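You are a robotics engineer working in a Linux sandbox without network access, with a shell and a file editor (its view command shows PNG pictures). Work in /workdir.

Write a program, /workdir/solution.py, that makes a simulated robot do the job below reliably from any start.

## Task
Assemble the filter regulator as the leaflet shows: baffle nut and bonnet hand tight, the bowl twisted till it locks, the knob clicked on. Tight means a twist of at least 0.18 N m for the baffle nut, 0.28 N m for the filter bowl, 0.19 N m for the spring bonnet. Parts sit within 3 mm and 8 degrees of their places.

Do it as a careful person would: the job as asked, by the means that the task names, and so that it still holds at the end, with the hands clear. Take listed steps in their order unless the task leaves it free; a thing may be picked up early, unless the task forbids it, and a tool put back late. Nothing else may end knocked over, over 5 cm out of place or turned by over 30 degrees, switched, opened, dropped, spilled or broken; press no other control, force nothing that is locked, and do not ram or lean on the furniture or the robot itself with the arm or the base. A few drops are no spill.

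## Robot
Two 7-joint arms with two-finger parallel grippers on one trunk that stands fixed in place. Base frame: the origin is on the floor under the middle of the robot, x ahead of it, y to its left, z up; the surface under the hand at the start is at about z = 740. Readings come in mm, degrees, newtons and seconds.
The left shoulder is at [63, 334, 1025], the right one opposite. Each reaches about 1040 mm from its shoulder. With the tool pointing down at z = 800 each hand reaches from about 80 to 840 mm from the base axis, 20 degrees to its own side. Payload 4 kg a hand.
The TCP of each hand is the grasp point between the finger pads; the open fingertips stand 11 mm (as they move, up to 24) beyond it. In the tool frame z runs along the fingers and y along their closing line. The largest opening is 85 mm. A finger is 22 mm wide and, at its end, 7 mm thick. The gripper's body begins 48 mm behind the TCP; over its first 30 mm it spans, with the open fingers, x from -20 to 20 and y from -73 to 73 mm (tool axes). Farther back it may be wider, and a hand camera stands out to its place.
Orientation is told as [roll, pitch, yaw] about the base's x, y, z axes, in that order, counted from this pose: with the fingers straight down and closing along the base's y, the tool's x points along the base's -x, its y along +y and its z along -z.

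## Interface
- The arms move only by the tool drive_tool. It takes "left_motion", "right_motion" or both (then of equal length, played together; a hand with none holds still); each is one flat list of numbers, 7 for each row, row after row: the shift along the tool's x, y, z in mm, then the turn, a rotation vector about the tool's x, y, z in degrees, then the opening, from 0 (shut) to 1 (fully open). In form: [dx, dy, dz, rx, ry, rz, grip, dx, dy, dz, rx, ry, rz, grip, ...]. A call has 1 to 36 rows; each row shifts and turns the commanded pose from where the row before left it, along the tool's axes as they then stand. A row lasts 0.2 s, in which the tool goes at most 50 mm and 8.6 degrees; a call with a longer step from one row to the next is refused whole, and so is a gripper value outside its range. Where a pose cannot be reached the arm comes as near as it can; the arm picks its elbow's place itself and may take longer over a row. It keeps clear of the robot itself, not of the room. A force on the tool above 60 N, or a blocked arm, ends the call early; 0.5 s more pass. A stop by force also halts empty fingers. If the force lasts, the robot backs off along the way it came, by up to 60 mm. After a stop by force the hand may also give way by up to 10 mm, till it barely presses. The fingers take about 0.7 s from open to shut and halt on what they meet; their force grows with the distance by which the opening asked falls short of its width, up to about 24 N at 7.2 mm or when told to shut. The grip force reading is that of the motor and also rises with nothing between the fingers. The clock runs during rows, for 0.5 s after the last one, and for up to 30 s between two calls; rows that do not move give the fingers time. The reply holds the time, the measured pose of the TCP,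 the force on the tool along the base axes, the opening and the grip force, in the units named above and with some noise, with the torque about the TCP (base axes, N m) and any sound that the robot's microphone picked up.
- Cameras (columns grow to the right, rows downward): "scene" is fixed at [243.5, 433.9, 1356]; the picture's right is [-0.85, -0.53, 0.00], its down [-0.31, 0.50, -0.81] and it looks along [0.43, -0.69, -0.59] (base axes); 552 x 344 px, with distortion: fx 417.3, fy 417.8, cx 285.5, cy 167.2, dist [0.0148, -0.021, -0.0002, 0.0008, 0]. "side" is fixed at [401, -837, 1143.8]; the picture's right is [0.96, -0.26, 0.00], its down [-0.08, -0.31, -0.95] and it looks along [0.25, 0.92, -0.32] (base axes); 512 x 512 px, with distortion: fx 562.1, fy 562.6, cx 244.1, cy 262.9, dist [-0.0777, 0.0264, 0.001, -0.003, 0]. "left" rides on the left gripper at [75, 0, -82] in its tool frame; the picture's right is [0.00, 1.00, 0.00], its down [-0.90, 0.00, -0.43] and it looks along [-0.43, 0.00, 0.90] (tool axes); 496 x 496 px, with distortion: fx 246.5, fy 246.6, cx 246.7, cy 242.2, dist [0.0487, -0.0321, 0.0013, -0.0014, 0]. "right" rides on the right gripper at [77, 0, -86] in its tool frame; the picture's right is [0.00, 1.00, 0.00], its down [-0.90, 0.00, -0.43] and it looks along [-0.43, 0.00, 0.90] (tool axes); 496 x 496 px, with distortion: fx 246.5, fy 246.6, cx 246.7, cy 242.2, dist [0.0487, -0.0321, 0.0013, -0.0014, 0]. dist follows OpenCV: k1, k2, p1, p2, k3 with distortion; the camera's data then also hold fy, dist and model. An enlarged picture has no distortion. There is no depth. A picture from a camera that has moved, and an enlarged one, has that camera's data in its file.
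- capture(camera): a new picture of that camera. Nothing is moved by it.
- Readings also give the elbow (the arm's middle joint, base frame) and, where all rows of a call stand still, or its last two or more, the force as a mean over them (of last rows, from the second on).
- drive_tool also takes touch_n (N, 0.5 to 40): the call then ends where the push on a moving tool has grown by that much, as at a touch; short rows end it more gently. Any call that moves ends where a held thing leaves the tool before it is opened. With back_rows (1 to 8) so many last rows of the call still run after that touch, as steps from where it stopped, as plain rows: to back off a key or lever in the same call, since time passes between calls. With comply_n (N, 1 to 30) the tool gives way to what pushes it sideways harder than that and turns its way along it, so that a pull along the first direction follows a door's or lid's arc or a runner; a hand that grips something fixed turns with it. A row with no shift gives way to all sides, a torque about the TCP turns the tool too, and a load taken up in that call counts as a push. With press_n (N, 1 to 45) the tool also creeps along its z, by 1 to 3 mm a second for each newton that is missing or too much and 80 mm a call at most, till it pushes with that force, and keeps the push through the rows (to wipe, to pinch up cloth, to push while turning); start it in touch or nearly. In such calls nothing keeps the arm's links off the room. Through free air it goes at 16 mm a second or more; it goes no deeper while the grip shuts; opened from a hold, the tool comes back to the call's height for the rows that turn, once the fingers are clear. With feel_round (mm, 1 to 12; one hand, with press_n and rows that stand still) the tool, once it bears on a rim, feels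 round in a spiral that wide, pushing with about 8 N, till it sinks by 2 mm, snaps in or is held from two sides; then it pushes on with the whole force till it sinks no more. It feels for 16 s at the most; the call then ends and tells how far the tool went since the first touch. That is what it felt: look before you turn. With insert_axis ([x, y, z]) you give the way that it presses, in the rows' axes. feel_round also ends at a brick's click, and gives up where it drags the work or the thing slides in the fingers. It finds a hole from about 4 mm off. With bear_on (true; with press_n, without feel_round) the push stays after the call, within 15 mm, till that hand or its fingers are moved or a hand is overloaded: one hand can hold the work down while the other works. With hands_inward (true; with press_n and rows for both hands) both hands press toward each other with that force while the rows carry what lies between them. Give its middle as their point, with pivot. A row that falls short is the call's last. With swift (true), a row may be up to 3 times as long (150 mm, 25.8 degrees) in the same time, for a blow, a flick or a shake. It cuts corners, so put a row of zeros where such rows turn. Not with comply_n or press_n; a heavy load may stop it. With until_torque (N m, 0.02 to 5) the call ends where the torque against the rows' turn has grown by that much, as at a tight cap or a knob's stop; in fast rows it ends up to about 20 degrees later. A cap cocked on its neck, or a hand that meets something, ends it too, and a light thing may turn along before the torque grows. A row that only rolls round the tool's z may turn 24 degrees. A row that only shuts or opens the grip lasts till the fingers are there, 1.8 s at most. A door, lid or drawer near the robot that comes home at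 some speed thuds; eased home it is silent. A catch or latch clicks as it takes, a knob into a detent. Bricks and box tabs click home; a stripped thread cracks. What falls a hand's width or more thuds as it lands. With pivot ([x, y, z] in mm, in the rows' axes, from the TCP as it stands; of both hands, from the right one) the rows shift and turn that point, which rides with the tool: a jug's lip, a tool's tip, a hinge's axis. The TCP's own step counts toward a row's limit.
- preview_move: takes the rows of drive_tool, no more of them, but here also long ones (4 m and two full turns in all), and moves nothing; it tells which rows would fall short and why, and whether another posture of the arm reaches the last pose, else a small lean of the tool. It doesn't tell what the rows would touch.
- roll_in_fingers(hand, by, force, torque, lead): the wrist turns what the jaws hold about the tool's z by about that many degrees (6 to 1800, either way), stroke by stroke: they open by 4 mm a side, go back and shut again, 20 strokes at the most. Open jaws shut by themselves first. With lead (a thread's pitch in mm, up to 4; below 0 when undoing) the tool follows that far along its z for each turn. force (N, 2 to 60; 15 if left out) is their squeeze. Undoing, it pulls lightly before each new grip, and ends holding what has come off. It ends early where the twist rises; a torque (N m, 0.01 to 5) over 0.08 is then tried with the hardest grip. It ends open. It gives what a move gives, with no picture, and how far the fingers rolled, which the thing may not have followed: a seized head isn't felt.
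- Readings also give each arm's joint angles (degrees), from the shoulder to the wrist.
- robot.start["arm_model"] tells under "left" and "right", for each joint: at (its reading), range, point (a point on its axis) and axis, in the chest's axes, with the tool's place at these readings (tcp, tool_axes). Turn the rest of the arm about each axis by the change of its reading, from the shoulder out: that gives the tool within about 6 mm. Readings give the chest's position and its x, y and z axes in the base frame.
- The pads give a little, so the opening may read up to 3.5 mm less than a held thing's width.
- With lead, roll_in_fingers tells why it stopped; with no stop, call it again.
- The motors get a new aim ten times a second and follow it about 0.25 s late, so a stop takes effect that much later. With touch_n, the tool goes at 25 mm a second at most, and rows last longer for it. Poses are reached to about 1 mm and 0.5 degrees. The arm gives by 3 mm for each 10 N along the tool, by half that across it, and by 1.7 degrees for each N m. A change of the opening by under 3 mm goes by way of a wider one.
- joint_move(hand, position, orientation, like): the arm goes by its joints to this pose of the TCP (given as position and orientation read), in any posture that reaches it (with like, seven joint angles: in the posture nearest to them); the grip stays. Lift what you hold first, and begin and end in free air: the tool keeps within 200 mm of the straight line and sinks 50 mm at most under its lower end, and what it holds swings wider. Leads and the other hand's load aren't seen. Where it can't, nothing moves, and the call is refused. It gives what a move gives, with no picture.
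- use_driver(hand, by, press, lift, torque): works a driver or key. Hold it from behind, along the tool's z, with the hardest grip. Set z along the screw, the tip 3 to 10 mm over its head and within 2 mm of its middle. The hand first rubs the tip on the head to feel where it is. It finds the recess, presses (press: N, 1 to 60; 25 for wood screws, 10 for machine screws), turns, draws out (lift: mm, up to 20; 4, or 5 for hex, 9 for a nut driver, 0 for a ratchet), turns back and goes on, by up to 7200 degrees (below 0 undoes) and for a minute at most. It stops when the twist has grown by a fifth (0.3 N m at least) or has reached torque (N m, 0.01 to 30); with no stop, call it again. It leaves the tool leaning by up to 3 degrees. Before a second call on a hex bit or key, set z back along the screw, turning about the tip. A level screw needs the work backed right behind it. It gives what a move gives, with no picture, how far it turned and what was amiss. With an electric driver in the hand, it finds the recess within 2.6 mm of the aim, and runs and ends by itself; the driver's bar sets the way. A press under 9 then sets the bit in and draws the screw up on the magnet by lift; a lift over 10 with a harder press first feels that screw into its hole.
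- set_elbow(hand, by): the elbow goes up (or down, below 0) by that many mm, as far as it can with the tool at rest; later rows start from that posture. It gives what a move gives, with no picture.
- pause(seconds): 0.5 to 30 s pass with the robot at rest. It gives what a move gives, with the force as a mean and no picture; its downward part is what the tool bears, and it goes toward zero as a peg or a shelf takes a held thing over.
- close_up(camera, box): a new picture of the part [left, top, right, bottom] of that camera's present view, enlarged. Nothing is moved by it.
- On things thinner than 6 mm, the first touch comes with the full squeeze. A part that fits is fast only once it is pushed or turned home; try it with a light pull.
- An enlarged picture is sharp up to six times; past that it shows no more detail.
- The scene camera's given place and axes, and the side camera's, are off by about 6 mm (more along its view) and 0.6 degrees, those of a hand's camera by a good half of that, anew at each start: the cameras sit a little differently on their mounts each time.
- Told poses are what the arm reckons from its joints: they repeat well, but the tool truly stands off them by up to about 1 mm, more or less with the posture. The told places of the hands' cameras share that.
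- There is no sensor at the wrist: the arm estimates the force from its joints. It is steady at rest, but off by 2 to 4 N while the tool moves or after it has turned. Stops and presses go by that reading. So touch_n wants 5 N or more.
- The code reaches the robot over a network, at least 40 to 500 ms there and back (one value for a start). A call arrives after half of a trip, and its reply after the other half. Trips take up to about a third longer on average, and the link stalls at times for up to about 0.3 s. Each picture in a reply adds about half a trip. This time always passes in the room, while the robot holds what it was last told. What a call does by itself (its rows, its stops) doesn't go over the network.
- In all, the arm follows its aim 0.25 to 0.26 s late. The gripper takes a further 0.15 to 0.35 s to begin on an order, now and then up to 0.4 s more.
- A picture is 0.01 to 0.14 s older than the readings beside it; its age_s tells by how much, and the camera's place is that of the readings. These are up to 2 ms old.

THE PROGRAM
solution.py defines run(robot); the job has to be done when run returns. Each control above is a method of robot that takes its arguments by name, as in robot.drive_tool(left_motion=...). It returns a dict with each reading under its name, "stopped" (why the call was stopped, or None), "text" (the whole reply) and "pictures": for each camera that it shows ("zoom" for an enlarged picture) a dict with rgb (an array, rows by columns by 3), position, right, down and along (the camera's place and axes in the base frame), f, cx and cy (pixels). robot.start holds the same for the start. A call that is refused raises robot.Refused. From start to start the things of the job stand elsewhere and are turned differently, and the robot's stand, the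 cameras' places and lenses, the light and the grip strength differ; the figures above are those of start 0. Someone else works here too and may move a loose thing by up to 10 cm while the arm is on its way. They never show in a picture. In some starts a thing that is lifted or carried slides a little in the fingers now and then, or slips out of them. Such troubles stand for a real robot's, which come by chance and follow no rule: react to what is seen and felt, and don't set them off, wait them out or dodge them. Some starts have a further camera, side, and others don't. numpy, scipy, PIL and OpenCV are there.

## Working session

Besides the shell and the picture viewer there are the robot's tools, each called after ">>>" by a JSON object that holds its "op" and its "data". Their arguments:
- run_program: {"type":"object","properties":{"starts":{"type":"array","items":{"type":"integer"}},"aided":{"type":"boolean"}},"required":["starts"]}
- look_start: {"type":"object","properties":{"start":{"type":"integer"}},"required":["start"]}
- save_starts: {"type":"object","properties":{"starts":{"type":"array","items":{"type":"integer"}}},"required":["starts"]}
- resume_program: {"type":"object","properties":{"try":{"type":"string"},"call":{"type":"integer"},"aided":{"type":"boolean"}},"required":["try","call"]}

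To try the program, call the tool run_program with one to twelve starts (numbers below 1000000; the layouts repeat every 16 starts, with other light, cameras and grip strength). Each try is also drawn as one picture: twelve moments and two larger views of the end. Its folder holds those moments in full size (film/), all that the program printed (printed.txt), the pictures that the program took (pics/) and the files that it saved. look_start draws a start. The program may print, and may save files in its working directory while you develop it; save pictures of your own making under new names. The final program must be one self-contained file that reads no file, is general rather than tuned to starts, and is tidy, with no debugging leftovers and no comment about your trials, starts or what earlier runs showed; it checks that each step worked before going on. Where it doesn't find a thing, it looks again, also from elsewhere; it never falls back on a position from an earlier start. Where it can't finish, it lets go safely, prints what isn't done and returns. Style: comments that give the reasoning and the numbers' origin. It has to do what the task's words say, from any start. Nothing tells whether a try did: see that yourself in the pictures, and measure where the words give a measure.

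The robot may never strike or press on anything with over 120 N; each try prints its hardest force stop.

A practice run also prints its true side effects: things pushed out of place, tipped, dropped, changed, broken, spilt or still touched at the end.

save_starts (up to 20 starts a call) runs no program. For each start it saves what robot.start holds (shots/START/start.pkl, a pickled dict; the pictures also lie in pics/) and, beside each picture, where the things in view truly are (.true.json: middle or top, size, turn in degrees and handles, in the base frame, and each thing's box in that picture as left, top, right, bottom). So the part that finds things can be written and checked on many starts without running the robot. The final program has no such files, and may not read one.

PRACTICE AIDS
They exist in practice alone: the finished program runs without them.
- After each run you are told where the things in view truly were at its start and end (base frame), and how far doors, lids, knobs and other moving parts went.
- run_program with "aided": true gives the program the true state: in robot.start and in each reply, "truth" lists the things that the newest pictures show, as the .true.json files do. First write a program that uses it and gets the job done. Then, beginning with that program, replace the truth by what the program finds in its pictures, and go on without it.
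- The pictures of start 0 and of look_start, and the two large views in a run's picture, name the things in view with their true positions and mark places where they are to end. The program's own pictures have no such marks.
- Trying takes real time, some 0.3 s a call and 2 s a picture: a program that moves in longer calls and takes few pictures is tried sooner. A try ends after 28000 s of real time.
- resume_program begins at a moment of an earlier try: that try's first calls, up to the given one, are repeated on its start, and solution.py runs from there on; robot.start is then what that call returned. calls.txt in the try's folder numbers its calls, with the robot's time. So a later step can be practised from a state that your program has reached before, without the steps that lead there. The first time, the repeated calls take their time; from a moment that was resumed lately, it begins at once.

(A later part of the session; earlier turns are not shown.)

```bash
cd /workdir; cat src/5_bench.py src/6_plan.py
```

```text
# ---------------------------------------------------------------- finding things on the bench

CELL = 1.5  # a survey picture shows about that much in a pixel
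MAP = np.stack(np.meshgrid(np.arange(380, 880, CELL), np.arange(-480, 480, CELL), BENCH, indexing="ij"), -1)[:, :, 0]
FOUND = 0.2  # of the quality of a fit: the thing itself gives 0.3 to 0.9, anything else next to nothing


def cell_of(P):
    cells = np.round((np.asarray(P)[..., :2] - MAP[0, 0, :2]) / CELL).astype(int)
    return tuple(np.moveaxis(np.clip(cells, 0, np.array(MAP.shape[:2]) - 1), -1, 0))


def from_above(view, paint, height):
    """A map of how much a level plane at that height above the bench looks like the paint."""
    uv = view.project(MAP + height * Z)
    return sample(likeness(view.tint, paint), uv) * view.within(uv)


def averaged(image, stencil, reach):
    """The map's mean under a stencil, which tells of points within reach whether they belong to it."""
    points = grid(CELL, reach, reach)
    kernel = stencil(points).astype(np.float32).reshape(round(len(points) ** 0.5), -1)
    return np.maximum(cv2.filter2D(image, -1, kernel / kernel.sum()), 0)


def ringed(image, inner, outer):
    return averaged(image, lambda P: abs(across(P) - (inner + outer) / 2) <= (outer - inner + CELL) / 2, outer + CELL)


def peaks(score, count=4):
    cells = np.argwhere((score == maximum_filter(score, 15)) & (score > 0.02))
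    return sorted(map(tuple, cells), key=lambda cell: -score[cell])[:count]


def hunches(view, part):
    """Where the part may stand, as (score, pose): its colours in their pattern, with bench top around them."""
    bare = from_above(view, "bench", 0)
    if part is not HEAD:
        signs = [ringed(from_above(view, paint, z), inner, outer) for paint, inner, outer, z in part.signs]
        score = np.prod(signs, 0) ** (1 / len(signs)) * ringed(bare, part.radius + 5, part.radius + 14)
        return [(score[cell], Pose(MAP[cell])) for cell in peaks(score, 8)]
    grey, scores, yaws = from_above(view, "grey", TOP), [], np.arange(0, 180, 10)
    for yaw in yaws:
        def beyond_block(P):
            return (np.abs(P @ turn(yaw * Z)[:2, :2]) - [74, 28]).max(1)
        scores.append(averaged(grey, lambda P: beyond_block(P) < 0, 80)
                      * averaged(bare, lambda P: abs(beyond_block(P) - 20) < 12, 125))
    score, best = np.max(scores, 0), np.argmax(scores, 0)
    return [(score[cell], Pose(MAP[cell], turn(yaws[best[cell]] * Z))) for cell in peaks(score)]


def clearance(points, columns):
    """How far each point stays from the columns (x, y, radius, top), beside or above them."""
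    points = points[:, None]
    gaps = np.maximum(across(points[..., :2] - columns[:, :2]) - columns[:, 2], points[..., 2] - columns[:, 3])
    return gaps.min(1, initial=999)


def columns_of(things):
    return np.vstack([np.zeros((0, 4))] + [
        np.c_[pose.out(part.columns[:, :3] * [1, 1, 0])[:, :2], part.columns[:, 2], pose.p[2] + part.columns[:, 3]]
        for part, pose in things.items()])


class Bench:
    """What is known of the things of the job: where they stand, and which are on the head."""

    def __init__(self):
        self.places = {}  # of the head and the loose parts
        self.fitted = {}  # the parts on the head, with the height of their feet
        self.room = None  # a map of the distance to the nearest edge, painted line or thing of another job
        self.open = None  # a map of where things may be put down

    def on_head(self, part, height):
        return Pose(self.places[HEAD].out([part.socket, 0, height]))

    def things(self, *but):
        """Every known thing with its pose; leaving out the head leaves out what is on it."""
        things = {part: pose for part, pose in self.places.items() if part not in but}
        if HEAD in things:
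            things.update({part: self.on_head(part, z) for part, z in self.fitted.items() if part not in but})
        return things

    def measure(self, hand, part, guess, view=None, others=(), **freedom):
        """Fit a thing to a close-up. Returns its pose and a quality, from its outline and its colours."""
        view = view or hand.close_up(guess.out(part.skin), 12)
        others = [*others, *hand.in_view(part)] + [
            (other.shape, pose) for other, pose in self.things(part).items() if across(pose.p - guess.p) < 160]
        shape = part.shape
        if part is HEAD:  # what is on it hides its own edges, and stands in for them
            shape = Body(shape, *[(other.shape, (other.socket, 0, z)) for other, z in self.fitted.items()])
        pose, quality = fit(view, shape, guess, others, **freedom)
        if part.faces:
            quality *= paint_match(view, part, pose, others) ** 0.5
        DEV.fit(part, view, shape, pose, others, quality, guess)  # DEV
        return pose, quality

    def confirm(self, hand, part, view=None, others=()):
        """Measure a thing where it was last seen. It is forgotten if it is no longer there."""
        yaws = (-3, 0, 3) if part is HEAD and view is None else (0,)
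        pose, quality = self.measure(hand, part, self.places[part], view, others, reach=(6, 6, 0), yaws=yaws)
        if quality < FOUND:
            del self.places[part]
            raise Mishap(f"the {part.name} is not where it was")
        self.places[part] = pose
        return pose

    def seek(self, views, part):
        """Look closely at the likeliest places for a thing, in the views of both hands."""
        known = self.things(part)
        solids, columns = [(other.shape, pose) for other, pose in known.items()], columns_of(known)
        leads = [(score, hand, pose) for hand, view in views.items() for score, pose in hunches(view, part)
                 if clearance(pose.p[None], columns)[0] > 0
                 and in_sight(view, view.eye, pose.out([0.8 * part.height * Z]), solids)[0]]
        best = FOUND
        for _, hand, guess in sorted(leads, key=lambda lead: -lead[0])[:5]:
            if part is HEAD:  # the map tells its line only to some degrees, and not which end is which
                view = hand.close_up(guess.out(part.skin), 25)
                fits = [self.measure(hand, part, guess.nudged([0, 0, 0, 0, 0, flip]), view,
                                     reach=(14, 14, 0), yaws=range(-10, 11, 2)) for flip in (0, 180)]
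            else:
                fits = [self.measure(hand, part, guess, reach=(12, 12, 0))]
            pose, quality = max(fits, key=lambda found: found[1])
            if quality > best:
                best, self.places[part] = quality, pose
            if best > 2 * FOUND:
                break

    def survey(self, views, parts):
        """Check the known places and seek the rest; large things first, as they rule out places for the small."""
        parts = sorted(parts, key=lambda part: (part is not HEAD, part is POPPET))
        for part in parts:
            if part in self.places:
                try:
                    self.confirm(min(views, key=lambda hand: across(hand.pose.p - self.places[part].p)), part)
                except Mishap:
                    pass
        for part in parts:
            if part not in self.places:
                self.seek(views, part)
        self.map_room(views.values())

    def map_room(self, views):
        """The work space is the bare bench top, with what the job's own things hide of it."""
        usable = np.zeros(MAP.shape[:2], np.uint8)
        for view in views:
            usable |= ringed(from_above(view, "bench", 0), 0, 2) > 0.25
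        for x, y, radius, top in columns_of(self.things()):
            foot = np.array([x, y, BENCH])
            eye = min((view.eye.p for view in views), key=lambda eye: across(eye - foot))
            shade = eye + (foot - eye) * (eye[2] - BENCH) / (eye[2] - top)
            ends = [tuple(int(v) for v in cell_of(point))[::-1] for point in (foot, shade)]
            cv2.line(usable, *ends, 1, int(2 * (1.2 * radius + 8) / CELL))
        self.room = cv2.distanceTransform(np.pad(usable, 1), cv2.DIST_L2, 5)[1:-1, 1:-1] * CELL
        # Of the open stretches the widest is this job's; the others lie beyond the painted line.
        _, areas = cv2.connectedComponents((self.room > 38).astype(np.uint8))
        self.open = areas == areas.flat[np.argmax(self.room)]


# ---------------------------------------------------------------- choosing grips and places

def gripping(part, place, R, along=0.0):
    """The tool's pose, with axes R, that holds a part standing at that place (along: off its middle)."""
    lean = round(R[2, 0], 2)
    # A leaning pad takes the part 4 mm toward its low corner, and that corner (7 mm on) keeps the tips' height.
    on_tip = np.array([-4 * np.sign(lean), 0, tip_reach(part.grip)])
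    return Pose(place.out([along, 0, part.tip + 7 * abs(lean)]) - R @ on_tip, R)


def spread(part):
    """The opening with which the fingers go over a part: 6 mm a side covers the error of a close look."""
    return part.grip + 12


def holding(head, part):
    """The tool's pose that holds the head while the part is twisted.

    It takes the far end and leans 45 degrees outward, which leaves the other hand free to turn all round.
    """
    end = -np.sign(part.socket)
    outward = end * head.R[:, 0]
    return Pose(head.out([64 * end, 0, 26]), turn(45 * np.cross(Z, outward)) @ upright(head.p, bearing(outward)).R)


class Grip:
    """A way to take a part (and to put it down at goal), with its gap to the nearest thing, and its cost."""

    def __init__(self, bench, hand, part, place, yaw, lean, along=0.0, goal=None):
        self.hand, self.lean, self.along = hand, lean, along
        self.tool = gripping(part, place, upright(place.p, yaw).R @ turn(-lean * Y), along)
        tools = [self.tool] + ([goal * place.inverse() * self.tool] if goal else [])
        self.gap, self.nearest, self.cost = 8.0, None, np.inf  # more room than 8 mm is no gain
        yaws = [hand.yaw_of(tool) * hand.sign for tool in tools]
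        if min(yaws) < -40 or max(yaws) > 280 or not all(hand.reaches(tool.p, tool.R) for tool in tools):
            return
        points = hull(spread(part))
        obstacles = [(other, tool.out(points), columns_of({other: pose}))
                     for other, pose in bench.things(part).items() for tool in tools if across(pose.p - tool.p) < 240]
        if part is HEAD:  # the fingers must also pass what stands on it
            own = columns_of({other: pose for other, pose in bench.things().items() if other in (HEAD, *bench.fitted)})
            obstacles.append((HEAD, self.tool.out(points), own[own[:, 3] > BENCH + TOP + 1]))
        for other, points, columns in obstacles:
            gap = clearance(points[points[:, 2] < columns[:, 3].max() + 8], columns).min(initial=999)
            if gap < self.gap:
                self.gap, self.nearest = gap, other
        # Room counts most, then an upright tool, then the nearer arm and little rolling.
        self.cost = (-10 * self.gap + 2 * abs(lean) + along + 0.05 * across(place.p - hand.shoulder)
                     + 0.1 * np.abs(np.diff([0] + yaws)).sum())


def best_grip(bench, hands, part, place, leans=(0,), goal=None):
    """The cheapest grip, or None if the part is out of reach."""
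    if part is HEAD:  # across its block; with the bowl on, the fingers stay 7 mm farther from that end
        ways = [(bearing(place.R[:, 0]) + flip, side * lean, along)
                for flip in (0, 180) for lean in leans for side in (1, -1) for along in (0, 7)]
        grips = [Grip(bench, hand, part, place, *way, goal) for hand in hands for way in ways]
    else:
        grips = [Grip(bench, hand, part, place, hand.sign * yaw, lean)
                 for hand in hands for yaw in range(-40, 271, 10) for lean in leans if not lean or yaw <= 90]
    return min((grip for grip in grips if grip.cost < np.inf), key=lambda grip: grip.cost, default=None)


def crowding(part, local, twists):
    """The gap between a loose part, at places in the head's frame, and the room that the work on the head takes.

    That is the head with a margin, the hand that moves it, and the hand that holds it for the earlier twists.
    """
    head = Pose()
    points = [grid(4, 88, 32, 0), gripping(HEAD, head, DOWN).out(hull(spread(HEAD)))]
    points += [holding(head, other).out(hull(80)) for other in twists if PARTS.index(other) < PARTS.index(part)]
    points = np.vstack(points)
    return cKDTree(points[points[:, 2] < part.height + 8, :2]).query(local[..., :2])[0] - part.radius


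def choose_site(bench, hands, todo):
    """Where the head should stand for the rest of the job, and the loose parts that are in the way there.

    The choice takes the fewest moves. Its present place competes with narrower margins, so that it stays put.
    """
    head, twists = bench.places[HEAD], [part for part in todo if part.twist]
    sites = grid(10, 150, 160, 30) + [600, 0, 90]
    sites = np.vstack([[*head.p[:2], bearing(head.R[:, 0])], sites, sites + [0, 0, 180]])
    moved = np.arange(len(sites)) > 0
    ex = np.stack([np.cos(np.radians(sites[:, 2])), np.sin(np.radians(sites[:, 2])), 0 * moved], 1)
    ey, middle = np.cross(Z, ex), np.c_[sites[:, :2], np.full(len(sites), BENCH)]

    feet = middle[:, None] + HEAD.foot[::8, :1] * ex[:, None] + HEAD.foot[::8, 1:2] * ey[:, None]
    usable = ~moved | (bench.open[cell_of(middle)] & (bench.room[cell_of(feet)].min(1) > 12))
    served = {socket: np.array([hand.reaches(middle + socket * ex, DOWN, 15 * moved) for hand in hands])
              for socket in (STUD, BOSS)}
    for part in todo:
        usable &= served[part.socket].any(0)
    for part in twists:  # with the head across the robot, each arm works at its own end and they never cross
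        usable &= np.where(part.socket * ex[:, 1] > 0, *served[part.socket]) & (abs(ex[:, 1]) > np.cos(np.radians(36)))

    cost = moved * (3.5 if bench.fitted else 1.5) + across(middle - head.p) / 2000 + 0.3 * abs(ex[:, 0])
    cost += 0.1 * (1 - ex @ head.R[:, 0]) + abs(middle[:, 1]) / 500
    blocks = {}
    for part, place in bench.places.items():
        if part is not HEAD and place.p[2] < BENCH + 5:
            local = np.stack([((place.p - middle) * axis).sum(1) for axis in (ex, ey)], 1)
            gap = crowding(part, local, twists)
            blocks[part] = gap < np.where(moved, 10, 2 if twists else -np.inf)
            takers = np.array([hand.reaches(place.p, DOWN) for hand in hands])
            cost += (blocks[part] | ~served[part.socket][takers].any(0)) + 0.02 * np.clip(25 - gap, 0, 15)
    if not usable.any():
        raise Mishap("there is no place for the head that both hands reach")
    best = np.argmin(np.where(usable, cost, np.inf))
    site = Pose(middle[best], turn(sites[best, 2] * Z)) if best else head
    return site, [part for part in blocks if blocks[part][best]]


def choose_spot(bench, hands, hand, part, tool, site, todo):
    """The nearest roomy spot for a part that the hand holds at that tool pose, as a shift across the bench.

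    From there an upright hand should be able to take it straight to the head, once that stands at its site.
    """
    shifts = grid(10, 300, 400, 0)
    spots = (tool * hand.held).at_height(BENCH).p + shifts
    gap = clearance(spots, columns_of(bench.things(part))) - part.radius
    usable = bench.open[cell_of(spots)] & hand.reaches(tool.p + shifts, tool.R) & (gap > 12)
    cost = across(shifts) + 10 * np.clip(40 - gap, 0, None)
    if site:
        gap = crowding(part, site.into(spots), [other for other in todo if other.twist])
        takers = [other for other in hands if other.reaches(site.out(part.socket * X), DOWN)]
        cost += 1000 * (gap < 20) + 1000 * ~np.any([other.reaches(spots, DOWN, 15) for other in takers], 0)
    points, columns = tool.out(hull(spread(part))), columns_of(bench.things(part))
    for i in np.argsort(np.where(usable, cost, np.inf))[:usable.sum()]:
        if (clearance(points + shifts[i], columns) > 6).all():
            return shifts[i]
    raise Mishap(f"there is no room to put the {part.name} down")
```

```bash
cd /workdir; cat src/7_job.py; cat dev/devtools.py dev/lib.py
```

```text
# ---------------------------------------------------------------- the job

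# From the first places the two cameras together see the whole bench; the others look behind tall things.
LOOKOUTS = [(630, 170, 1030), (540, 260, 1030), (680, 300, 1000), (560, 130, 960)]
PARKED = (440, 420, 1020)
PATIENCE = 14  # mishaps before giving up


class Job:
    def __init__(self, robot):
        readings = dict(robot.start)
        self.hands = [Hand(robot, side, readings) for side in ("left", "right")]
        self.bench = Bench()
        self.todo = list(PARTS)  # a twisted part stays on this list till it is tight
        self.site = None

    # ---- looking

    def survey(self):
        """Find the head and every loose part, from other places too if something that is needed doesn't show."""
        loads = [hand.load for hand in self.hands]
        wanted = [part for part in (HEAD, *self.todo) if part not in (*self.bench.fitted, *loads)]
        for x, y, z in LOOKOUTS:
            for hand in sorted(self.hands, key=lambda hand: hand.sign * hand.aim.p[1]):  # the inner one makes way
                hand.opening = hand.opening if hand.load else 85.0
                hand.fly(hand.within_reach(upright([x, hand.sign * y, z], 0)))
            for hand in self.hands:
                if not hand.calibrated and not hand.load:
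                    hand.find_own_fingers()
            self.bench.survey({hand: hand.look_at_bench() for hand in self.hands}, wanted)
            if all(part in self.bench.places for part in wanted):
                return

    def take_turn(self, hand):
        """The other hand gets out of the way."""
        for other in self.hands:
            if other is not hand:
                other.fly(upright(np.multiply(PARKED, [1, other.sign, 1]), 0))

    def level_camera(self, hand):
        """Find the camera's tilt on its mount, which puts the head elsewhere as the hand sinks toward it.

        Half a degree would shift the stud's tip by half the nut's play. The head also gives the bench's height.
        """
        self.take_turn(hand)
        head, views = self.bench.places[HEAD], []
        high = hand.within_reach(upright(head.p + 250 * Z, 0))
        for goal in (high, high.moved(-110 * Z)):
            hand.move(goal)
            views.append(hand.close_up(head.out(HEAD.skin), 12))
        mount = hand.mount
        for _ in range(2):
            fits = [self.bench.measure(hand, HEAD, head, view, reach=(4, 4, 3), lift=3, yaws=(-1, 1)) for view in views]
            if min(quality for _, quality in fits) < 1.5 * FOUND:
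                del self.bench.places[HEAD]
                raise Mishap("the head is not where it was")
            (far, _), (head, _) = fits
            travel = views[1].tool.p - views[0].tool.p
            tilt = np.degrees(np.cross(unit(travel + far.p - head.p), unit(travel)))
            mount = Pose(R=turn(tilt @ hand.pose.R)) * mount  # about the fingers, whose place in the picture is known
            for view in views:
                view.eye = view.tool * mount
            DEV.log("level", hand.side, tilt, head.p[2])  # DEV
        rise = (BENCH - head.p[2]) * Z
        hand.mount, hand.offset, hand.aim, hand.levelled = mount, hand.offset + rise, hand.aim.moved(rise), True

    def measure_load(self, hand, view):
        """A part never sits quite where it was aimed at, and it may have slid since."""
        part = hand.load
        guess = view.tool * hand.held
        pose, quality = self.bench.measure(hand, part, guess, view, reach=(3, 3, 3), lift=2, tilt=1)
        if quality < FOUND:
            raise Mishap(f"the {part.name} does not show where the fingers should hold it")
        hand.held = view.tool.inverse() * pose

    # ---- moving things

    def close_on(self, hand, part, tool):
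        """Sink round the part to that pose of the tool and grip it."""
        hand.move(tool.at_height(hand.aim.p[2]))
        if hand.move(tool, step=5, touch_n=8):
            raise Mishap(f"the fingers met something beside the {part.name}")
        hand.set_opening(0)
        if not hand.holds(part):
            raise Mishap(f"the fingers closed on {hand.width:.0f} mm, not on the {part.name}")

    def pick(self, part, grip):
        hand = grip.hand
        self.take_turn(hand)
        hand.opening = spread(part)
        hand.fly(grip.tool.moved((part.height - part.tip + 15) * Z))
        place = self.bench.confirm(hand, part)
        self.close_on(hand, part, gripping(part, place, grip.tool.R, grip.along))
        hand.load, hand.held = part, hand.pose.inverse() * place
        hand.held.p[1] = 0  # the fingers have centred it
        del self.bench.places[part]
        hand.shift(12 * Z, step=6)

    def carry(self, hand, goal):
        """Take the load to that pose of the tool, 15 mm over whatever comes within 20 mm of it or the gripper."""
        path = [hand.aim] + hand.between(hand.aim.at_height(goal.p[2]), goal, 15)
        points = np.vstack([hull(hand.width), hand.held.out(hand.load.foot)])
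        columns, heights = columns_of(self.bench.things(hand.load)), []
        for pose in path:
            P = pose.at_height(0).out(points)[:, None]
            near = across(P[..., :2] - columns[:, :2]) < columns[:, 2] + 20
            heights.append(np.max(columns[:, 3] + 15 - P[..., 2], where=near, initial=BENCH + 15 - P[..., 2].min()))
        # Rising begins two steps early and sinking ends as late, since the arm cuts corners.
        hand.move(*[pose.at_height(z) for pose, z in zip(path, maximum_filter1d(heights, 5))], goal, step=22)

    def put_down(self, hand, place):
        """Stand the load at that place, feeling for the bench."""
        part, goal = hand.load, place * hand.held.inverse()
        self.carry(hand, goal.moved(12 * Z))
        hand.move(goal.moved(-2 * Z), step=2, touch_n=6)
        self.bench.places[part] = Pose((hand.pose * hand.held).at_height(BENCH).p, place.R)
        hand.release(12)
        hand.shift((part.height - part.tip + 10) * Z, step=15)

    def put_aside(self, hand):
        part = hand.load
        place = Pose((hand.aim * hand.held).at_height(BENCH).p)
        hand.held = Pose(hand.held.p, hand.aim.R.T)  # it is round, so its yaw is of no account
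        tool = place * hand.held.inverse()
        self.put_down(hand, place.moved(choose_spot(self.bench, self.hands, hand, part, tool, self.site, self.todo)))

    def shift_part(self, part, goal=None, depth=0):
        """Move the head to its goal, or a part to a better spot; if it is hemmed in, its neighbour goes first."""
        grip = best_grip(self.bench, self.hands, part, self.bench.places[part], (0, 8, 15, 22, 30), goal)
        if grip is None:
            raise Mishap(f"the {part.name} is out of reach")
        if grip.gap < 2 and grip.nearest is not HEAD and grip.nearest in self.bench.places and depth < 2:
            return self.shift_part(grip.nearest, depth=depth + 1)
        DEV.log("shift", part.name, grip.hand.side, "lean", grip.lean, "gap", grip.gap)  # DEV
        self.pick(part, grip)
        if goal:
            self.put_down(grip.hand, goal)
        else:
            self.put_aside(grip.hand)

    # ---- assembling

    def line_up(self, hand, part):
        """Measure the load and the head in one picture, so that the camera's errors cancel."""
        load, head = hand.pose * hand.held, self.bench.places[HEAD]
        view = hand.close_up(np.vstack([load.out(part.skin), head.out(circle(28, TOP, 6)[0] + part.socket * X)]), 6)
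        self.measure_load(hand, view)
        self.bench.confirm(hand, HEAD, view)

    def lower(self, hand, part, height, gain=1.0, **options):
        """Take the load's foot to that height over its socket; gain is the share of the sideways error mended."""
        error = self.bench.on_head(part, height).p - (hand.pose * hand.held).p
        DEV.log("error", error)  # DEV
        return hand.shift(error * [gain, gain, 1], **options)

    def foot_height(self, hand):
        return (hand.pose * hand.held).p[2] - BENCH

    def insert(self, hand, part):
        """From above its socket, lower the load to where it is let go. False if it catches on the way."""
        self.line_up(hand, part)
        if self.foot_height(hand) > part.mouth + 14:
            self.lower(hand, part, part.clear + 4)
            if self.lower(hand, part, part.mouth + 7, 0.5, step=5, touch_n=6):
                return False
            self.line_up(hand, part)
        for gap in (5, 3.5, 2):  # the joints stick by some tenths of a mm, so the aim is mended while they move
            self.lower(hand, part, part.mouth + gap, 0.8)
        if not part.twist and part.rest > part.seat:  # it drops the last bit
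            self.lower(hand, part, part.rest, 0.5, step=3, touch_n=6)
        else:
            if part.mouth < part.rest + 8 or not self.lower(hand, part, part.rest + 4, 0.5, step=3, touch_n=6):
                self.lower(hand, part, part.rest - 3, 0.3, step=1.5, touch_n=6)
        if self.foot_height(hand) > part.rest + 1 or part.snap:
            hand.heard = ""
            hand.press(part.snap or 6, 2.0)
        DEV.log("foot at", self.foot_height(hand), hand.heard)  # DEV
        return self.foot_height(hand) < part.rest + 2

    def set_on(self, part, grip):
        hand = grip.hand
        self.pick(part, grip)
        others = Bench()
        others.places = {other: pose for other, pose in self.bench.things().items()
                         if other is not HEAD and (other in self.bench.places or other.socket != part.socket)}
        R = best_grip(others, [hand], part, self.bench.on_head(part, part.rest)).tool.R
        self.carry(hand, Pose(self.bench.on_head(part, part.clear + 10).p - R @ hand.held.p, R))
        for _ in range(3):
            if self.insert(hand, part):
                break
            self.lower(hand, part, max(self.foot_height(hand), part.mouth) + 7, 0, step=5)
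        else:
            raise Mishap(f"the {part.name} does not go on")
        hand.release(min(8, 0.7 * part.grip))  # the poppet's fingers have little room in the boss
        hand.shift((part.height - part.tip + 15) * Z, step=10)
        hand.set_opening(spread(part) + 10)
        self.inspect(hand, part, part.rest if part.twist else part.seat)
        if not part.twist:
            self.todo.remove(part)

    def inspect(self, hand, part, height):
        """Check that the part sits in its socket at that height, and return its pose."""
        self.bench.fitted[part] = height
        seat = self.bench.on_head(part, height)
        view = hand.close_up(np.vstack([seat.out(part.skin), seat.at_height(BENCH + TOP).out(circle(28, 0, 6)[0])]), 6)
        del self.bench.fitted[part]
        self.bench.confirm(hand, HEAD, view, [(part.shape, seat)])
        seat = self.bench.on_head(part, height)
        pose, quality = self.bench.measure(hand, part, seat, view, reach=(3, 3, 0))
        if quality < FOUND or across(pose.p - seat.p) > 2.5:
            raise Mishap(f"the {part.name} is not seated")
        self.bench.fitted[part] = height
        return pose

    def wind(self, hand, part, least):
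        """Turn the part in small steps, by least degrees or more, till it resists well; returns the twist.

        The torque reading has a bias of some 0.1 N m that changes with the way the wrist last turned.
        So it is read with open fingers just before and just after, both times following a clockwise turn.
        """
        hand.twist(10, 5)
        before = peak = hand.torque
        hand.set_opening(0)
        step = 4 if part.pitch else 8  # a seated thread stiffens by 0.03 N m a degree
        for turned in range(step, least + 13 * step, step):
            hand.twist(step, 4, **({} if part.pitch else {"press_n": 6}))
            peak = max(peak, hand.torque)
            if turned >= least and hand.torque - before > 1.6 * part.twist:
                break
        hand.release()
        return peak - max(before, hand.torque)

    def tighten(self, part):
        head = self.bench.places[HEAD]
        worker, holder = self.hands if part.socket * head.R[1, 0] > 0 else self.hands[::-1]
        self.take_turn(holder)
        holder.opening = 80.0
        hold = holding(head, part)
        holder.fly(hold * Pose(-70 * Z))
        hold = holding(self.bench.confirm(holder, HEAD), part)
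        holder.move(hold * Pose(-60 * Z))
        if holder.move(hold, step=5, touch_n=10):
            raise Mishap("the holding hand met something")
        holder.set_opening(0)
        if not holder.holds(HEAD):
            raise Mishap("the holding hand missed the head")

        # Clockwise lowers the yaw, so the worker starts high in its range and has 200 degrees to go.
        yaw = 200 if worker.sign > 0 else 0
        height = self.bench.fitted[part]
        worker.opening = spread(part) + 10
        worker.fly(upright(self.bench.on_head(part, height + part.height + 30).p, yaw))
        place = self.inspect(worker, part, height)
        worker.opening = spread(part)
        # The nut sinks as it turns, and the element below is narrower, so the fingers take it lower down.
        self.close_on(worker, part, gripping(part, place.moved(-4 * Z * (part is NUT)), worker.aim.R))
        worker.press(6, 1.0)
        if part.pitch:
            worker.twist(200, 10, press_n=6, until_torque=1.5 * part.twist)  # till the thread has caught
            worker.release()
            worker.twist(-100, 20)
            self.run_down(worker, part)
        else:
            worker.release()
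        for attempt in range(4):
            worker.move(upright(worker.aim.p, yaw if attempt or part.pitch else worker.yaw_of(worker.aim)))
            twist = self.wind(worker, part, 0 if part.pitch or attempt else 104)  # the lock takes a quarter turn
            DEV.log("twist", twist)  # DEV
            if twist > 1.25 * part.twist:
                break
        else:
            raise Mishap(f"the {part.name} does not get tight")
        worker.shift((part.height - part.tip + 20) * Z, step=10)
        self.inspect(worker, part, part.seat)
        self.todo.remove(part)
        print(f"The {part.name} is tight: {twist:.2f} N m measured, {part.twist} asked.")
        self.withdraw(worker, holder)

    def run_down(self, hand, part):
        """Spin the part down its thread till it resists."""
        for _ in range(int((part.rest - part.seat) / part.pitch / 2) + 2):  # two turns a call, and a call to spare
            reply = hand.call("roll_in_fingers", hand=hand.side, by=720, lead=float(part.pitch),
                              torque=1.4 * part.twist, force=20)
            hand.aim, hand.opening = hand.pose, hand.width
            if reply["stopped"]:
                self.bench.fitted[part] = part.seat
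                return
        raise Mishap(f"the thread of the {part.name} does not catch")

    # ---- the whole

    def withdraw(self, *hands):
        """Let go of the head and back out of the work; a load stays in the fingers."""
        for hand in sorted(hands, key=lambda hand: hand.aim.R[2, 2]):  # an upright hand before a leaning one
            for _ in range(3):
                try:
                    if hand.aim.p[2] < BENCH + TRAVEL - 5:
                        if not hand.load and hand.opening < hand.width:
                            hand.release(20 if hand.width > 50 else 8)
                        if hand.aim.R[2, 2] > -0.8:
                            hand.move(hand.aim * Pose(-60 * Z), step=15)
                        hand.move(hand.within_reach(hand.aim.at_height(BENCH + TRAVEL)), step=15)
                    break
                except Mishap as mishap:
                    print(f"While backing off, {mishap}.")

    def next_move(self):
        """Look, and do the one thing that is due."""
        self.survey()
        for hand in self.hands:
            if hand.load:
                self.take_turn(hand)
                return self.put_aside(hand)
        part = self.todo[0]
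        for needed in (HEAD, part):
            if needed not in (*self.bench.places, *self.bench.fitted):
                raise Mishap(f"the {needed.name} is nowhere to be seen")
        self.site, in_the_way = choose_site(self.bench, self.hands, self.todo)
        DEV.log("site", self.site.p, bearing(self.site.R[:, 0]), [p.name for p in in_the_way])  # DEV
        if in_the_way:
            return self.shift_part(in_the_way[0])
        if self.site is not self.bench.places[HEAD]:
            return self.shift_part(HEAD, self.site)
        for hand in self.hands:
            if not hand.levelled:
                self.level_camera(hand)
        if part in self.bench.fitted:
            return self.tighten(part)
        socket = self.bench.on_head(part, 0).p
        grip = best_grip(self.bench, [hand for hand in self.hands if hand.reaches(socket, DOWN)],
                         part, self.bench.places[part])
        if grip is None or grip.gap < 2:
            return self.shift_part(part)
        DEV.log("set on", part.name, grip.hand.side, "gap", grip.gap)  # DEV
        self.set_on(part, grip)

    def work(self):
        mishaps = 0
        for _ in range(80):  # a job takes some twenty moves
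            if not self.todo or mishaps > PATIENCE:
                break
            try:
                self.next_move()
            except Mishap as mishap:
                print(f"Looking again: {mishap}.")
                DEV.log("MISHAP", str(mishap))  # DEV
                mishaps += 1
                self.withdraw(*self.hands)
        self.finish()

    def finish(self):
        self.withdraw(*self.hands)
        for hand in self.hands:
            try:
                if hand.load:
                    self.put_aside(hand)
                hand.opening = 85.0
                hand.fly(upright(np.multiply(PARKED, [1, hand.sign, 1]), 0))
            except Mishap as mishap:
                print(f"The {hand.side} hand could not be parked: {mishap}.")
        print("Not done: " + ", ".join(part.name for part in self.todo) + "." if self.todo
              else "The filter regulator is assembled.")


def run(robot):
    Job(robot).work()


import pickle, re, time, os
class Dev:
    n = 0; k = 0; on = True; truth = {}
    def call(s, hand, name, arguments, reply):
        s.n += 1
        if 'truth' in reply:
            for t in reply['truth']: s.truth[t['name']] = t
        if name in ('capture', 'close_up') or not s.on: return
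        extra = {k: v for k, v in reply.items() if not k.startswith(('left_', 'right_', 'chest', 'left j', 'right j')) and k not in ('text', 'truth', 'pictures', 'time_s') and v is not None and not k.startswith('stopped in')}
        extra = {k[:24]: (re.sub(r'stopped in (row \d+).*as much as was asked.*', r'TOUCH \1', v, flags=re.S)[:200] if isinstance(v, str) else v) for k, v in extra.items()}
        a = {k.replace('_motion', ''): (len(v) // 7 if k.endswith('motion') else v) for k, v in arguments.items()}
        r = hand.read
        with open('calls.log', 'a') as f:
            print(re.sub(r"[,'{}]", '', ' '.join(map(str, (s.n, reply.get('time_s'), name.replace('drive_tool', ''), a, r('position'), 'yaw', r('orientation')[2], 'F', r('wrist_force'), 'T', r('torque')[2], 'w', r('width'), extra)))), file=f)
    def log(s, *a):
        a = [np.round(x, 2).tolist() if isinstance(x, (np.ndarray, float, np.floating)) else x for x in a]
        if not s.on: return print('   #', *a)
        with open('calls.log', 'a') as f: print('   #', *a, file=f)
    def fit(s, part, view, shape, pose, others, quality, guess):
        s.k += 1
        s.log(f'fit {s.k}', part.name, np.round(pose.p - [0, 0, BENCH], 1), 'd', np.round(pose.p - guess.p, 1), *(['yaw', round(bearing(pose.R[:, 0]), 1)] if part is HEAD else []), *(['tilt', np.round(pose.R[:2, 2] * 57.3, 1)] if pose.R[2, 2] < .99995 else []), 'q', float(quality), *s.true(part, pose))
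        if not s.on: return
        im = (255 * (view.rgb / 255.) ** .7).astype('u1')
        for q in seen_edges(view, view.eye, shape, pose, others)[1]:
            cv2.circle(im, tuple(int(v) for v in np.round(q * 8)), 5, (255, 0, 0), -1, cv2.LINE_AA, 3)
        cv2.imwrite(f'f{s.k:03d}.jpg', im[..., ::-1])
        s.keep(f'f{s.k:03d}', view, part=part.name, pose=(pose.p, pose.R), guess=(guess.p, guess.R))
    def true(s, part, pose):
        t = s.truth.get('regulator head' if part is HEAD else part.name)
        return [] if not t else ['| true-fit', np.round(np.r_[t['centre'][:2], t['foot_top_z'][0]] - pose.p, 1), *(['TILT', t['tilt']] if t['tilt'] > 1 else []), *([t['yaw']] if part is HEAD else [])]
    def keep(s, name, v, **extra):
        pickle.dump(dict(rgb=v.rgb.astype('u1'), f=v.f[0], fy=v.f[1], cx=v.centre[0], cy=v.centre[1], **({} if v.dist is None else {'dist': v.dist}), tool=(v.tool.p, v.tool.R), eye=(v.eye.p, v.eye.R), **extra), open(name + '.pkl', 'wb'))
DEV = Dev()
import glob,pickle,sys,time
exec(''.join(open(f).read() for f in sorted(glob.glob('/workdir/src/*.py'))+['/workdir/dev/devtools.py']))
DEV.on=False
np.set_printoptions(precision=2,suppress=True,linewidth=170)
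from PIL import Image
def loadd(f):
    p=pickle.load(open(f,'rb')); tool=Pose(*p['tool']); v=View(p,tool,tool.inverse()*Pose(*p['eye'])); v.extra=p; return v
def overlay(view,shape,pose,others=(),k=1.):
    im=cv2.resize((255*(view.rgb/255.)**.7).astype('u1'),None,fx=k,fy=k,interpolation=cv2.INTER_CUBIC)
    for q in seen_edges(view,view.eye,shape,pose,others)[1]: cv2.circle(im,tuple(np.round(((q+.5)*k-.5)*8).astype(int)),6,(255,0,0),-1,cv2.LINE_AA,3)
    return im
def save(ims,cols,f='/workdir/pics/m1.png'):
    H=max(i.shape[0] for i in ims);W=max(i.shape[1] for i in ims);rows=(len(ims)+cols-1)//cols
    M=np.zeros((rows*H,cols*W,3),'u1')
    for k,i in enumerate(ims):M[k//cols*H:k//cols*H+i.shape[0],k%cols*W:k%cols*W+i.shape[1]]=i if i.ndim==3 else i[...,None]
    Image.fromarray(M).save(f)
NAMES={p.name:p for p in PARTS}; NAMES['regulator head']=HEAD; NAMES['head']=HEAD
def true_pose(t): return Pose([*t['centre'][:2],740],turn([0,0,t['yaw']]) if 'head' in t['name'] else None)
def bench_of(v):
    P=grid(10,130,200,0)+[650,0,BENCH]; return np.median(sample(v.tint,v.project(P)),0)
```

```bash
cd /workdir; ls runs/015_start0 | grep -v '^f[0-9]' | head -60; wc -l runs/015_start0/calls.log; head -5 runs/015_start0/calls.txt; grep -n 'tight\|twist' runs/015_start0/printed.txt runs/015_start0/calls.log | head -30; cat lg.sh
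```

```text
calls.log
calls.txt
film
film.png
pics
printed.txt
solution.py
v0009.pkl
v0010.pkl
v0038.pkl
v0039.pkl
v0064.pkl
v0065.pkl
v0105.pkl
v0106.pkl
v0138.pkl
v0139.pkl
v0167.pkl
v0168.pkl
v0208.pkl
v0209.pkl
v0239.pkl
v0240.pkl
v0297.pkl
v0298.pkl
v0334.pkl
v0335.pkl
v0361.pkl
v0362.pkl
v0387.pkl
v0388.pkl
v0414.pkl
v0415.pkl
v0490.pkl
v0491.pkl
v0514.pkl
v0515.pkl
v0526.pkl
v0527.pkl
v0533.pkl
v0534.pkl
v0547.pkl
v0548.pkl
v0559.pkl
v0560.pkl
v0571.pkl
v0572.pkl
v0578.pkl
v0579.pkl
v0592.pkl
v0593.pkl
v0603.pkl
v0604.pkl
v0610.pkl
v0611.pkl
v0623.pkl
v0624.pkl
v0630.pkl
v0631.pkl
v0643.pkl
832 runs/015_start0/calls.log
1 3.0 s drive_tool
2 5.5 s drive_tool
3 6.0 s capture
4 6.7 s close_up
5 7.3 s close_up
runs/015_start0/printed.txt:1:The baffle nut is tight: 0.30 N m measured, 0.18 asked.
runs/015_start0/printed.txt:2:The filter bowl is tight: 0.42 N m measured, 0.28 asked.
runs/015_start0/printed.txt:3:The spring bonnet is tight: 0.27 N m measured, 0.19 asked.
runs/015_start0/calls.log:222:193 516.8 roll_in_fingers hand: left by: 720 lead: 1.0 torque: 0.252 force: 20 [665.6 69.2 832.5] yaw 176.8 F [0.3 0.3 -1.5] T 0.06 w 49.2 stopped: the twist at the wrist rose to the torque asked for fingers rolled: 509.0 strokes: 6
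runs/015_start0/calls.log:229:   # twist 0.3
runs/015_start0/calls.log:330:   # twist 0.42
runs/015_start0/calls.log:519:433 1027.8 roll_in_fingers hand: right by: 720 lead: 2.0 torque: 0.26599999999999996 force: 20 [651.6 -11.1 823.2] yaw 162.8 F [5.5 -3.0 1.8] T -0.77 w 43.9 stopped: the twist at the wrist rose to the torque asked for fingers rolled: 682.0 strokes: 6
runs/015_start0/calls.log:536:   # twist 0.23
runs/015_start0/calls.log:553:   # twist 0.0
runs/015_start0/calls.log:570:   # twist 0.27
#!/bin/bash
# log without the survey's routine confirmations
cut -c1-${W:-200} runs/$1/calls.log
```

```bash
cd /workdir; grep -v '# fit\|# error' runs/015_start0/calls.log | awk '$1>=385 && $1<=470' | cut -c1-230
```

```text
385 868.6  right: 10 [629.8 -169.9 1031.4] yaw -0.3 F [2.0 -3.1 1.5] T -0.21 w 85.2 
386 871.9  left: 11 [630.3 169.5 1030.7] yaw -0.1 F [-4.9 3.4 -3.7] T -0.13 w 85.2 
392 879.0  left: 11 [439.6 420.1 1019.9] yaw -0.1 F [-5.7 4.4 -3.5] T -0.14 w 85.2 
393 882.6  right: 10 [712.7 -336.4 830.4] yaw -0.3 F [2.1 -0.9 1.8] T -0.3 w 40.8 
395 884.7  right: 2 [713.1 -334.6 830.8] yaw -0.2 F [1.5 -1.9 1.5] T -0.38 w 40.8 
396 887.7  right: 10 touch_n: 8 [712.8 -334.9 787.5] yaw -0.3 F [-0.5 -1.2 3.4] T 0.13 w 40.8 
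397 889.6  right: 2 [712.9 -334.8 788.0] yaw -0.3 F [-0.3 -1.6 3.2] T 0.15 w 28.8 
398 891.2  right: 3 [712.8 -334.8 800.7] yaw -0.2 F [-0.7 -1.0 -0.5] T 0.11 w 28.8 
399 897.8  right: 28 [651.2 -10.5 869.9] yaw -0.3 F [-1.5 -0.2 0.3] T 0.31 w 28.8 
401 900.4  right: 2 [649.9 -12.0 864.1] yaw -0.2 F [0.1 1.4 2.5] T 0.14 w 28.8 
402 902.5  right: 6 touch_n: 6 [650.5 -10.8 841.2] yaw -0.2 F [-1.7 -2.3 -2.2] T 0.04 w 28.8 
404 905.0  right: 2 [650.7 -12.0 838.7] yaw -0.3 F [0.0 -1.5 -1.7] T -0.02 w 28.8 
405 906.4  right: 2 [651.1 -10.4 837.7] yaw -0.2 F [-1.0 -2.5 -2.2] T -0.07 w 28.8 
406 907.6  right: 2 [651.0 -11.6 836.2] yaw -0.2 F [0.0 -1.9 -1.9] T 0.0 w 28.8 
407 910.5  right: 8 touch_n: 6 [651.0 -11.5 829.1] yaw -0.3 F [-0.9 -0.5 1.6] T -0.1 w 28.8 stopped: TOUCH row 8
408 912.4  right: 2 [651.0 -11.5 829.1] yaw -0.3 F [-0.6 -0.5 1.3] T -0.06 w 37.2 
409 914.5  right: 6 [650.9 -11.5 871.7] yaw -0.2 F [-1.2 0.1 0.8] T -0.06 w 37.2 
410 916.3  right: 2 [650.9 -11.4 871.8] yaw -0.2 F [-1.4 -0.4 0.2] T -0.03 w 51.1 
412 920.1  right: 9 [630.2 -169.9 1031.6] yaw -0.2 F [-0.1 0.8 0.3] T -0.1 w 85.2 
413 923.3  left: 11 [630.2 169.3 1030.3] yaw -0.1 F [-4.9 4.8 -5.2] T -0.21 w 85.2 
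418 929.8  right: 11 [439.4 -420.3 1021.1] yaw -0.2 F [-0.4 -1.5 -0.9] T -0.02 w 85.2 
419 934.5  left: 18 [678.0 138.5 815.8] yaw 79.9 F [-1.5 1.8 -0.2] T 0.28 w 80.4 
421 937.3  left: 2 [675.2 132.2 809.2] yaw 80.4 F [-3.2 1.5 -0.8] T 0.4 w 80.4 
422 940.8  left: 13 touch_n: 10 [667.7 90.2 766.2] yaw 80.4 F [-0.3 -0.2 1.0] T 0.0 w 80.4 
423 943.2  left: 2 [668.2 90.4 766.7] yaw 80.3 F [0.3 0.6 0.6] T -0.19 w 55.9 
424 947.8  right: 15 [651.1 -11.1 862.8] yaw 0.3 F [0.3 -1.8 0.0] T 0.03 w 51.1 
426 950.7  right: 2 [651.1 -11.0 863.2] yaw 0.3 F [-0.3 -1.9 -0.1] T 0.01 w 41.3 
427 953.3  right: 8 touch_n: 8 [651.3 -10.9 829.4] yaw 0.2 F [-1.0 2.0 0.1] T 0.19 w 41.3 
428 955.3  right: 2 [651.2 -11.1 829.7] yaw 0.3 F [-0.9 0.2 0.9] T 0.15 w 29.3 
429 957.2  right: 5 press_n: 6 [651.2 -11.0 829.7] yaw 0.3 F [-1.3 0.4 5.7] T 0.16 w 29.3 
430 963.7  right: 22 press_n: 6 until_torque: 0.28500000000000003 [651.3 -10.8 828.7] yaw 160.1 F [3.1 -2.9 5.2] T -0.79 w 29.3 
431 965.9  right: 2 [651.3 -10.8 828.7] yaw 160.1 F [4.8 -1.9 1.2] T -0.77 w 37.2 
432 969.0  right: 7 [651.0 -11.0 825.9] yaw -100.2 F [4.5 -2.0 0.4] T -0.52 w 37.2 
433 1027.8 roll_in_fingers hand: right by: 720 lead: 2.0 torque: 0.26599999999999996 force: 20 [651.6 -11.1 823.2] yaw 162.8 F [5.5 -3.0 1.8] T -0.77 w 43.9 stopped: the twist at the wrist rose to the torque asked for fingers roll
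434 1034.4  right: 28 [651.4 -10.8 823.4] yaw 0.1 F [-1.4 1.8 1.0] T 0.02 w 43.9 
435 1036.1  right: 4 [651.3 -11.0 823.0] yaw -10.2 F [0.5 2.2 -1.3] T -0.09 w 43.9 
436 1038.0  right: 2 [651.2 -11.0 822.9] yaw -10.2 F [1.2 1.5 -0.1] T -0.16 w 29.3 
437 1039.5  right: 3 [651.2 -11.0 822.9] yaw -13.6 F [0.2 1.8 -0.4] T 0.09 w 29.3 
438 1041.1  right: 3 [651.6 -11.0 822.9] yaw -17.6 F [1.2 -0.9 -1.7] T 0.11 w 29.3 
439 1042.6  right: 3 [651.5 -11.1 822.8] yaw -21.8 F [1.3 1.0 -1.0] T 0.08 w 28.8 
440 1044.1  right: 3 [651.6 -11.2 822.8] yaw -25.5 F [1.0 0.1 -1.1] T 0.03 w 28.8 
441 1045.6  right: 3 [651.4 -11.2 822.8] yaw -29.7 F [1.8 -0.7 -0.4] T 0.08 w 29.3 
442 1047.1  right: 3 [651.5 -11.4 822.8] yaw -34.0 F [2.5 -0.2 -0.8] T -0.04 w 29.3 
443 1048.6  right: 3 [651.4 -11.4 822.8] yaw -37.7 F [2.1 0.6 0.5] T 0.06 w 28.8 
444 1050.3  right: 3 [651.5 -11.3 822.8] yaw -41.7 F [3.0 -1.0 0.7] T -0.15 w 29.3 
445 1051.8  right: 3 [651.7 -11.1 822.8] yaw -45.8 F [0.6 -1.7 0.7] T 0.04 w 29.3 
446 1053.3  right: 3 [651.6 -11.2 822.8] yaw -49.6 F [1.4 -0.9 0.1] T 0.14 w 29.3 
447 1054.8  right: 3 [651.5 -11.4 822.8] yaw -53.4 F [2.0 -0.8 0.8] T 0.03 w 29.3 
448 1056.3  right: 3 [651.9 -12.0 822.8] yaw -57.8 F [0.4 -2.8 -0.2] T 0.0 w 29.3 
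449 1058.3  right: 2 [651.8 -11.2 823.7] yaw -58.1 F [2.3 -0.5 0.1] T -0.39 w 37.2 
450 1061.0  right: 9 [651.5 -11.2 823.4] yaw 0.1 F [-1.0 2.5 0.0] T -0.01 w 37.2 
451 1062.8  right: 4 [651.4 -10.9 823.3] yaw -9.9 F [-0.5 0.6 -0.7] T 0.08 w 37.2 
452 1064.5  right: 2 [651.3 -11.1 823.2] yaw -9.9 F [-1.1 -0.2 -1.0] T -0.02 w 29.3 
453 1066.1  right: 3 [651.2 -11.1 823.1] yaw -13.8 F [0.3 1.1 -1.1] T 0.07 w 29.3 
454 1067.6  right: 3 [651.2 -11.1 823.1] yaw -17.8 F [1.4 -0.6 -0.2] T 0.07 w 28.8 
455 1069.1  right: 3 [651.0 -11.1 823.1] yaw -21.8 F [0.8 0.1 -0.8] T -0.02 w 29.3 
456 1070.7  right: 3 [651.6 -11.3 823.1] yaw -25.5 F [1.0 -0.3 -0.3] T -0.01 w 29.3 
457 1072.2  right: 3 [651.7 -11.4 823.0] yaw -29.8 F [0.8 -1.2 1.7] T 0.01 w 29.3 
458 1073.8  right: 3 [651.4 -11.4 823.0] yaw -33.8 F [1.3 -0.1 -0.2] T 0.08 w 28.8 
459 1075.4  right: 3 [651.4 -11.6 823.0] yaw -37.9 F [1.2 -0.7 -0.1] T 0.03 w 29.3 
460 1077.1  right: 3 [651.4 -11.6 823.0] yaw -41.7 F [-0.7 -2.3 1.6] T -0.04 w 29.3 
461 1078.6  right: 3 [651.2 -11.2 823.0] yaw -46.1 F [-0.3 -2.8 3.6] T -0.07 w 28.8 
462 1080.2  right: 3 [651.1 -11.2 822.9] yaw -49.9 F [-1.1 -3.4 1.0] T -0.08 w 29.3 
463 1082.5  right: 3 [651.2 -11.6 822.8] yaw -53.6 F [1.3 -2.1 0.0] T -0.29 w 29.3 
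464 1084.0  right: 3 [650.8 -11.1 823.0] yaw -57.8 F [1.7 -3.1 -1.5] T -0.25 w 29.3 
465 1086.5  right: 2 [651.3 -10.7 823.6] yaw -58.3 F [2.4 -0.2 -0.4] T -0.28 w 37.2 
466 1089.1  right: 9 [651.3 -11.3 823.6] yaw -0.2 F [-0.5 1.5 -0.4] T -0.06 w 37.2 
467 1090.9  right: 4 [651.4 -11.6 823.3] yaw -10.1 F [-1.4 1.2 1.0] T -0.1 w 37.2 
468 1092.6  right: 2 [651.4 -11.4 823.3] yaw -10.1 F [-0.9 2.8 -0.4] T -0.14 w 29.3 
469 1094.2  right: 3 [651.1 -11.3 823.3] yaw -14.0 F [0.5 0.9 0.3] T -0.01 w 29.3 
470 1095.8  right: 3 [651.3 -11.3 823.2] yaw -17.8 F [-0.1 1.0 0.7] T 0.03 w 28.8 
```

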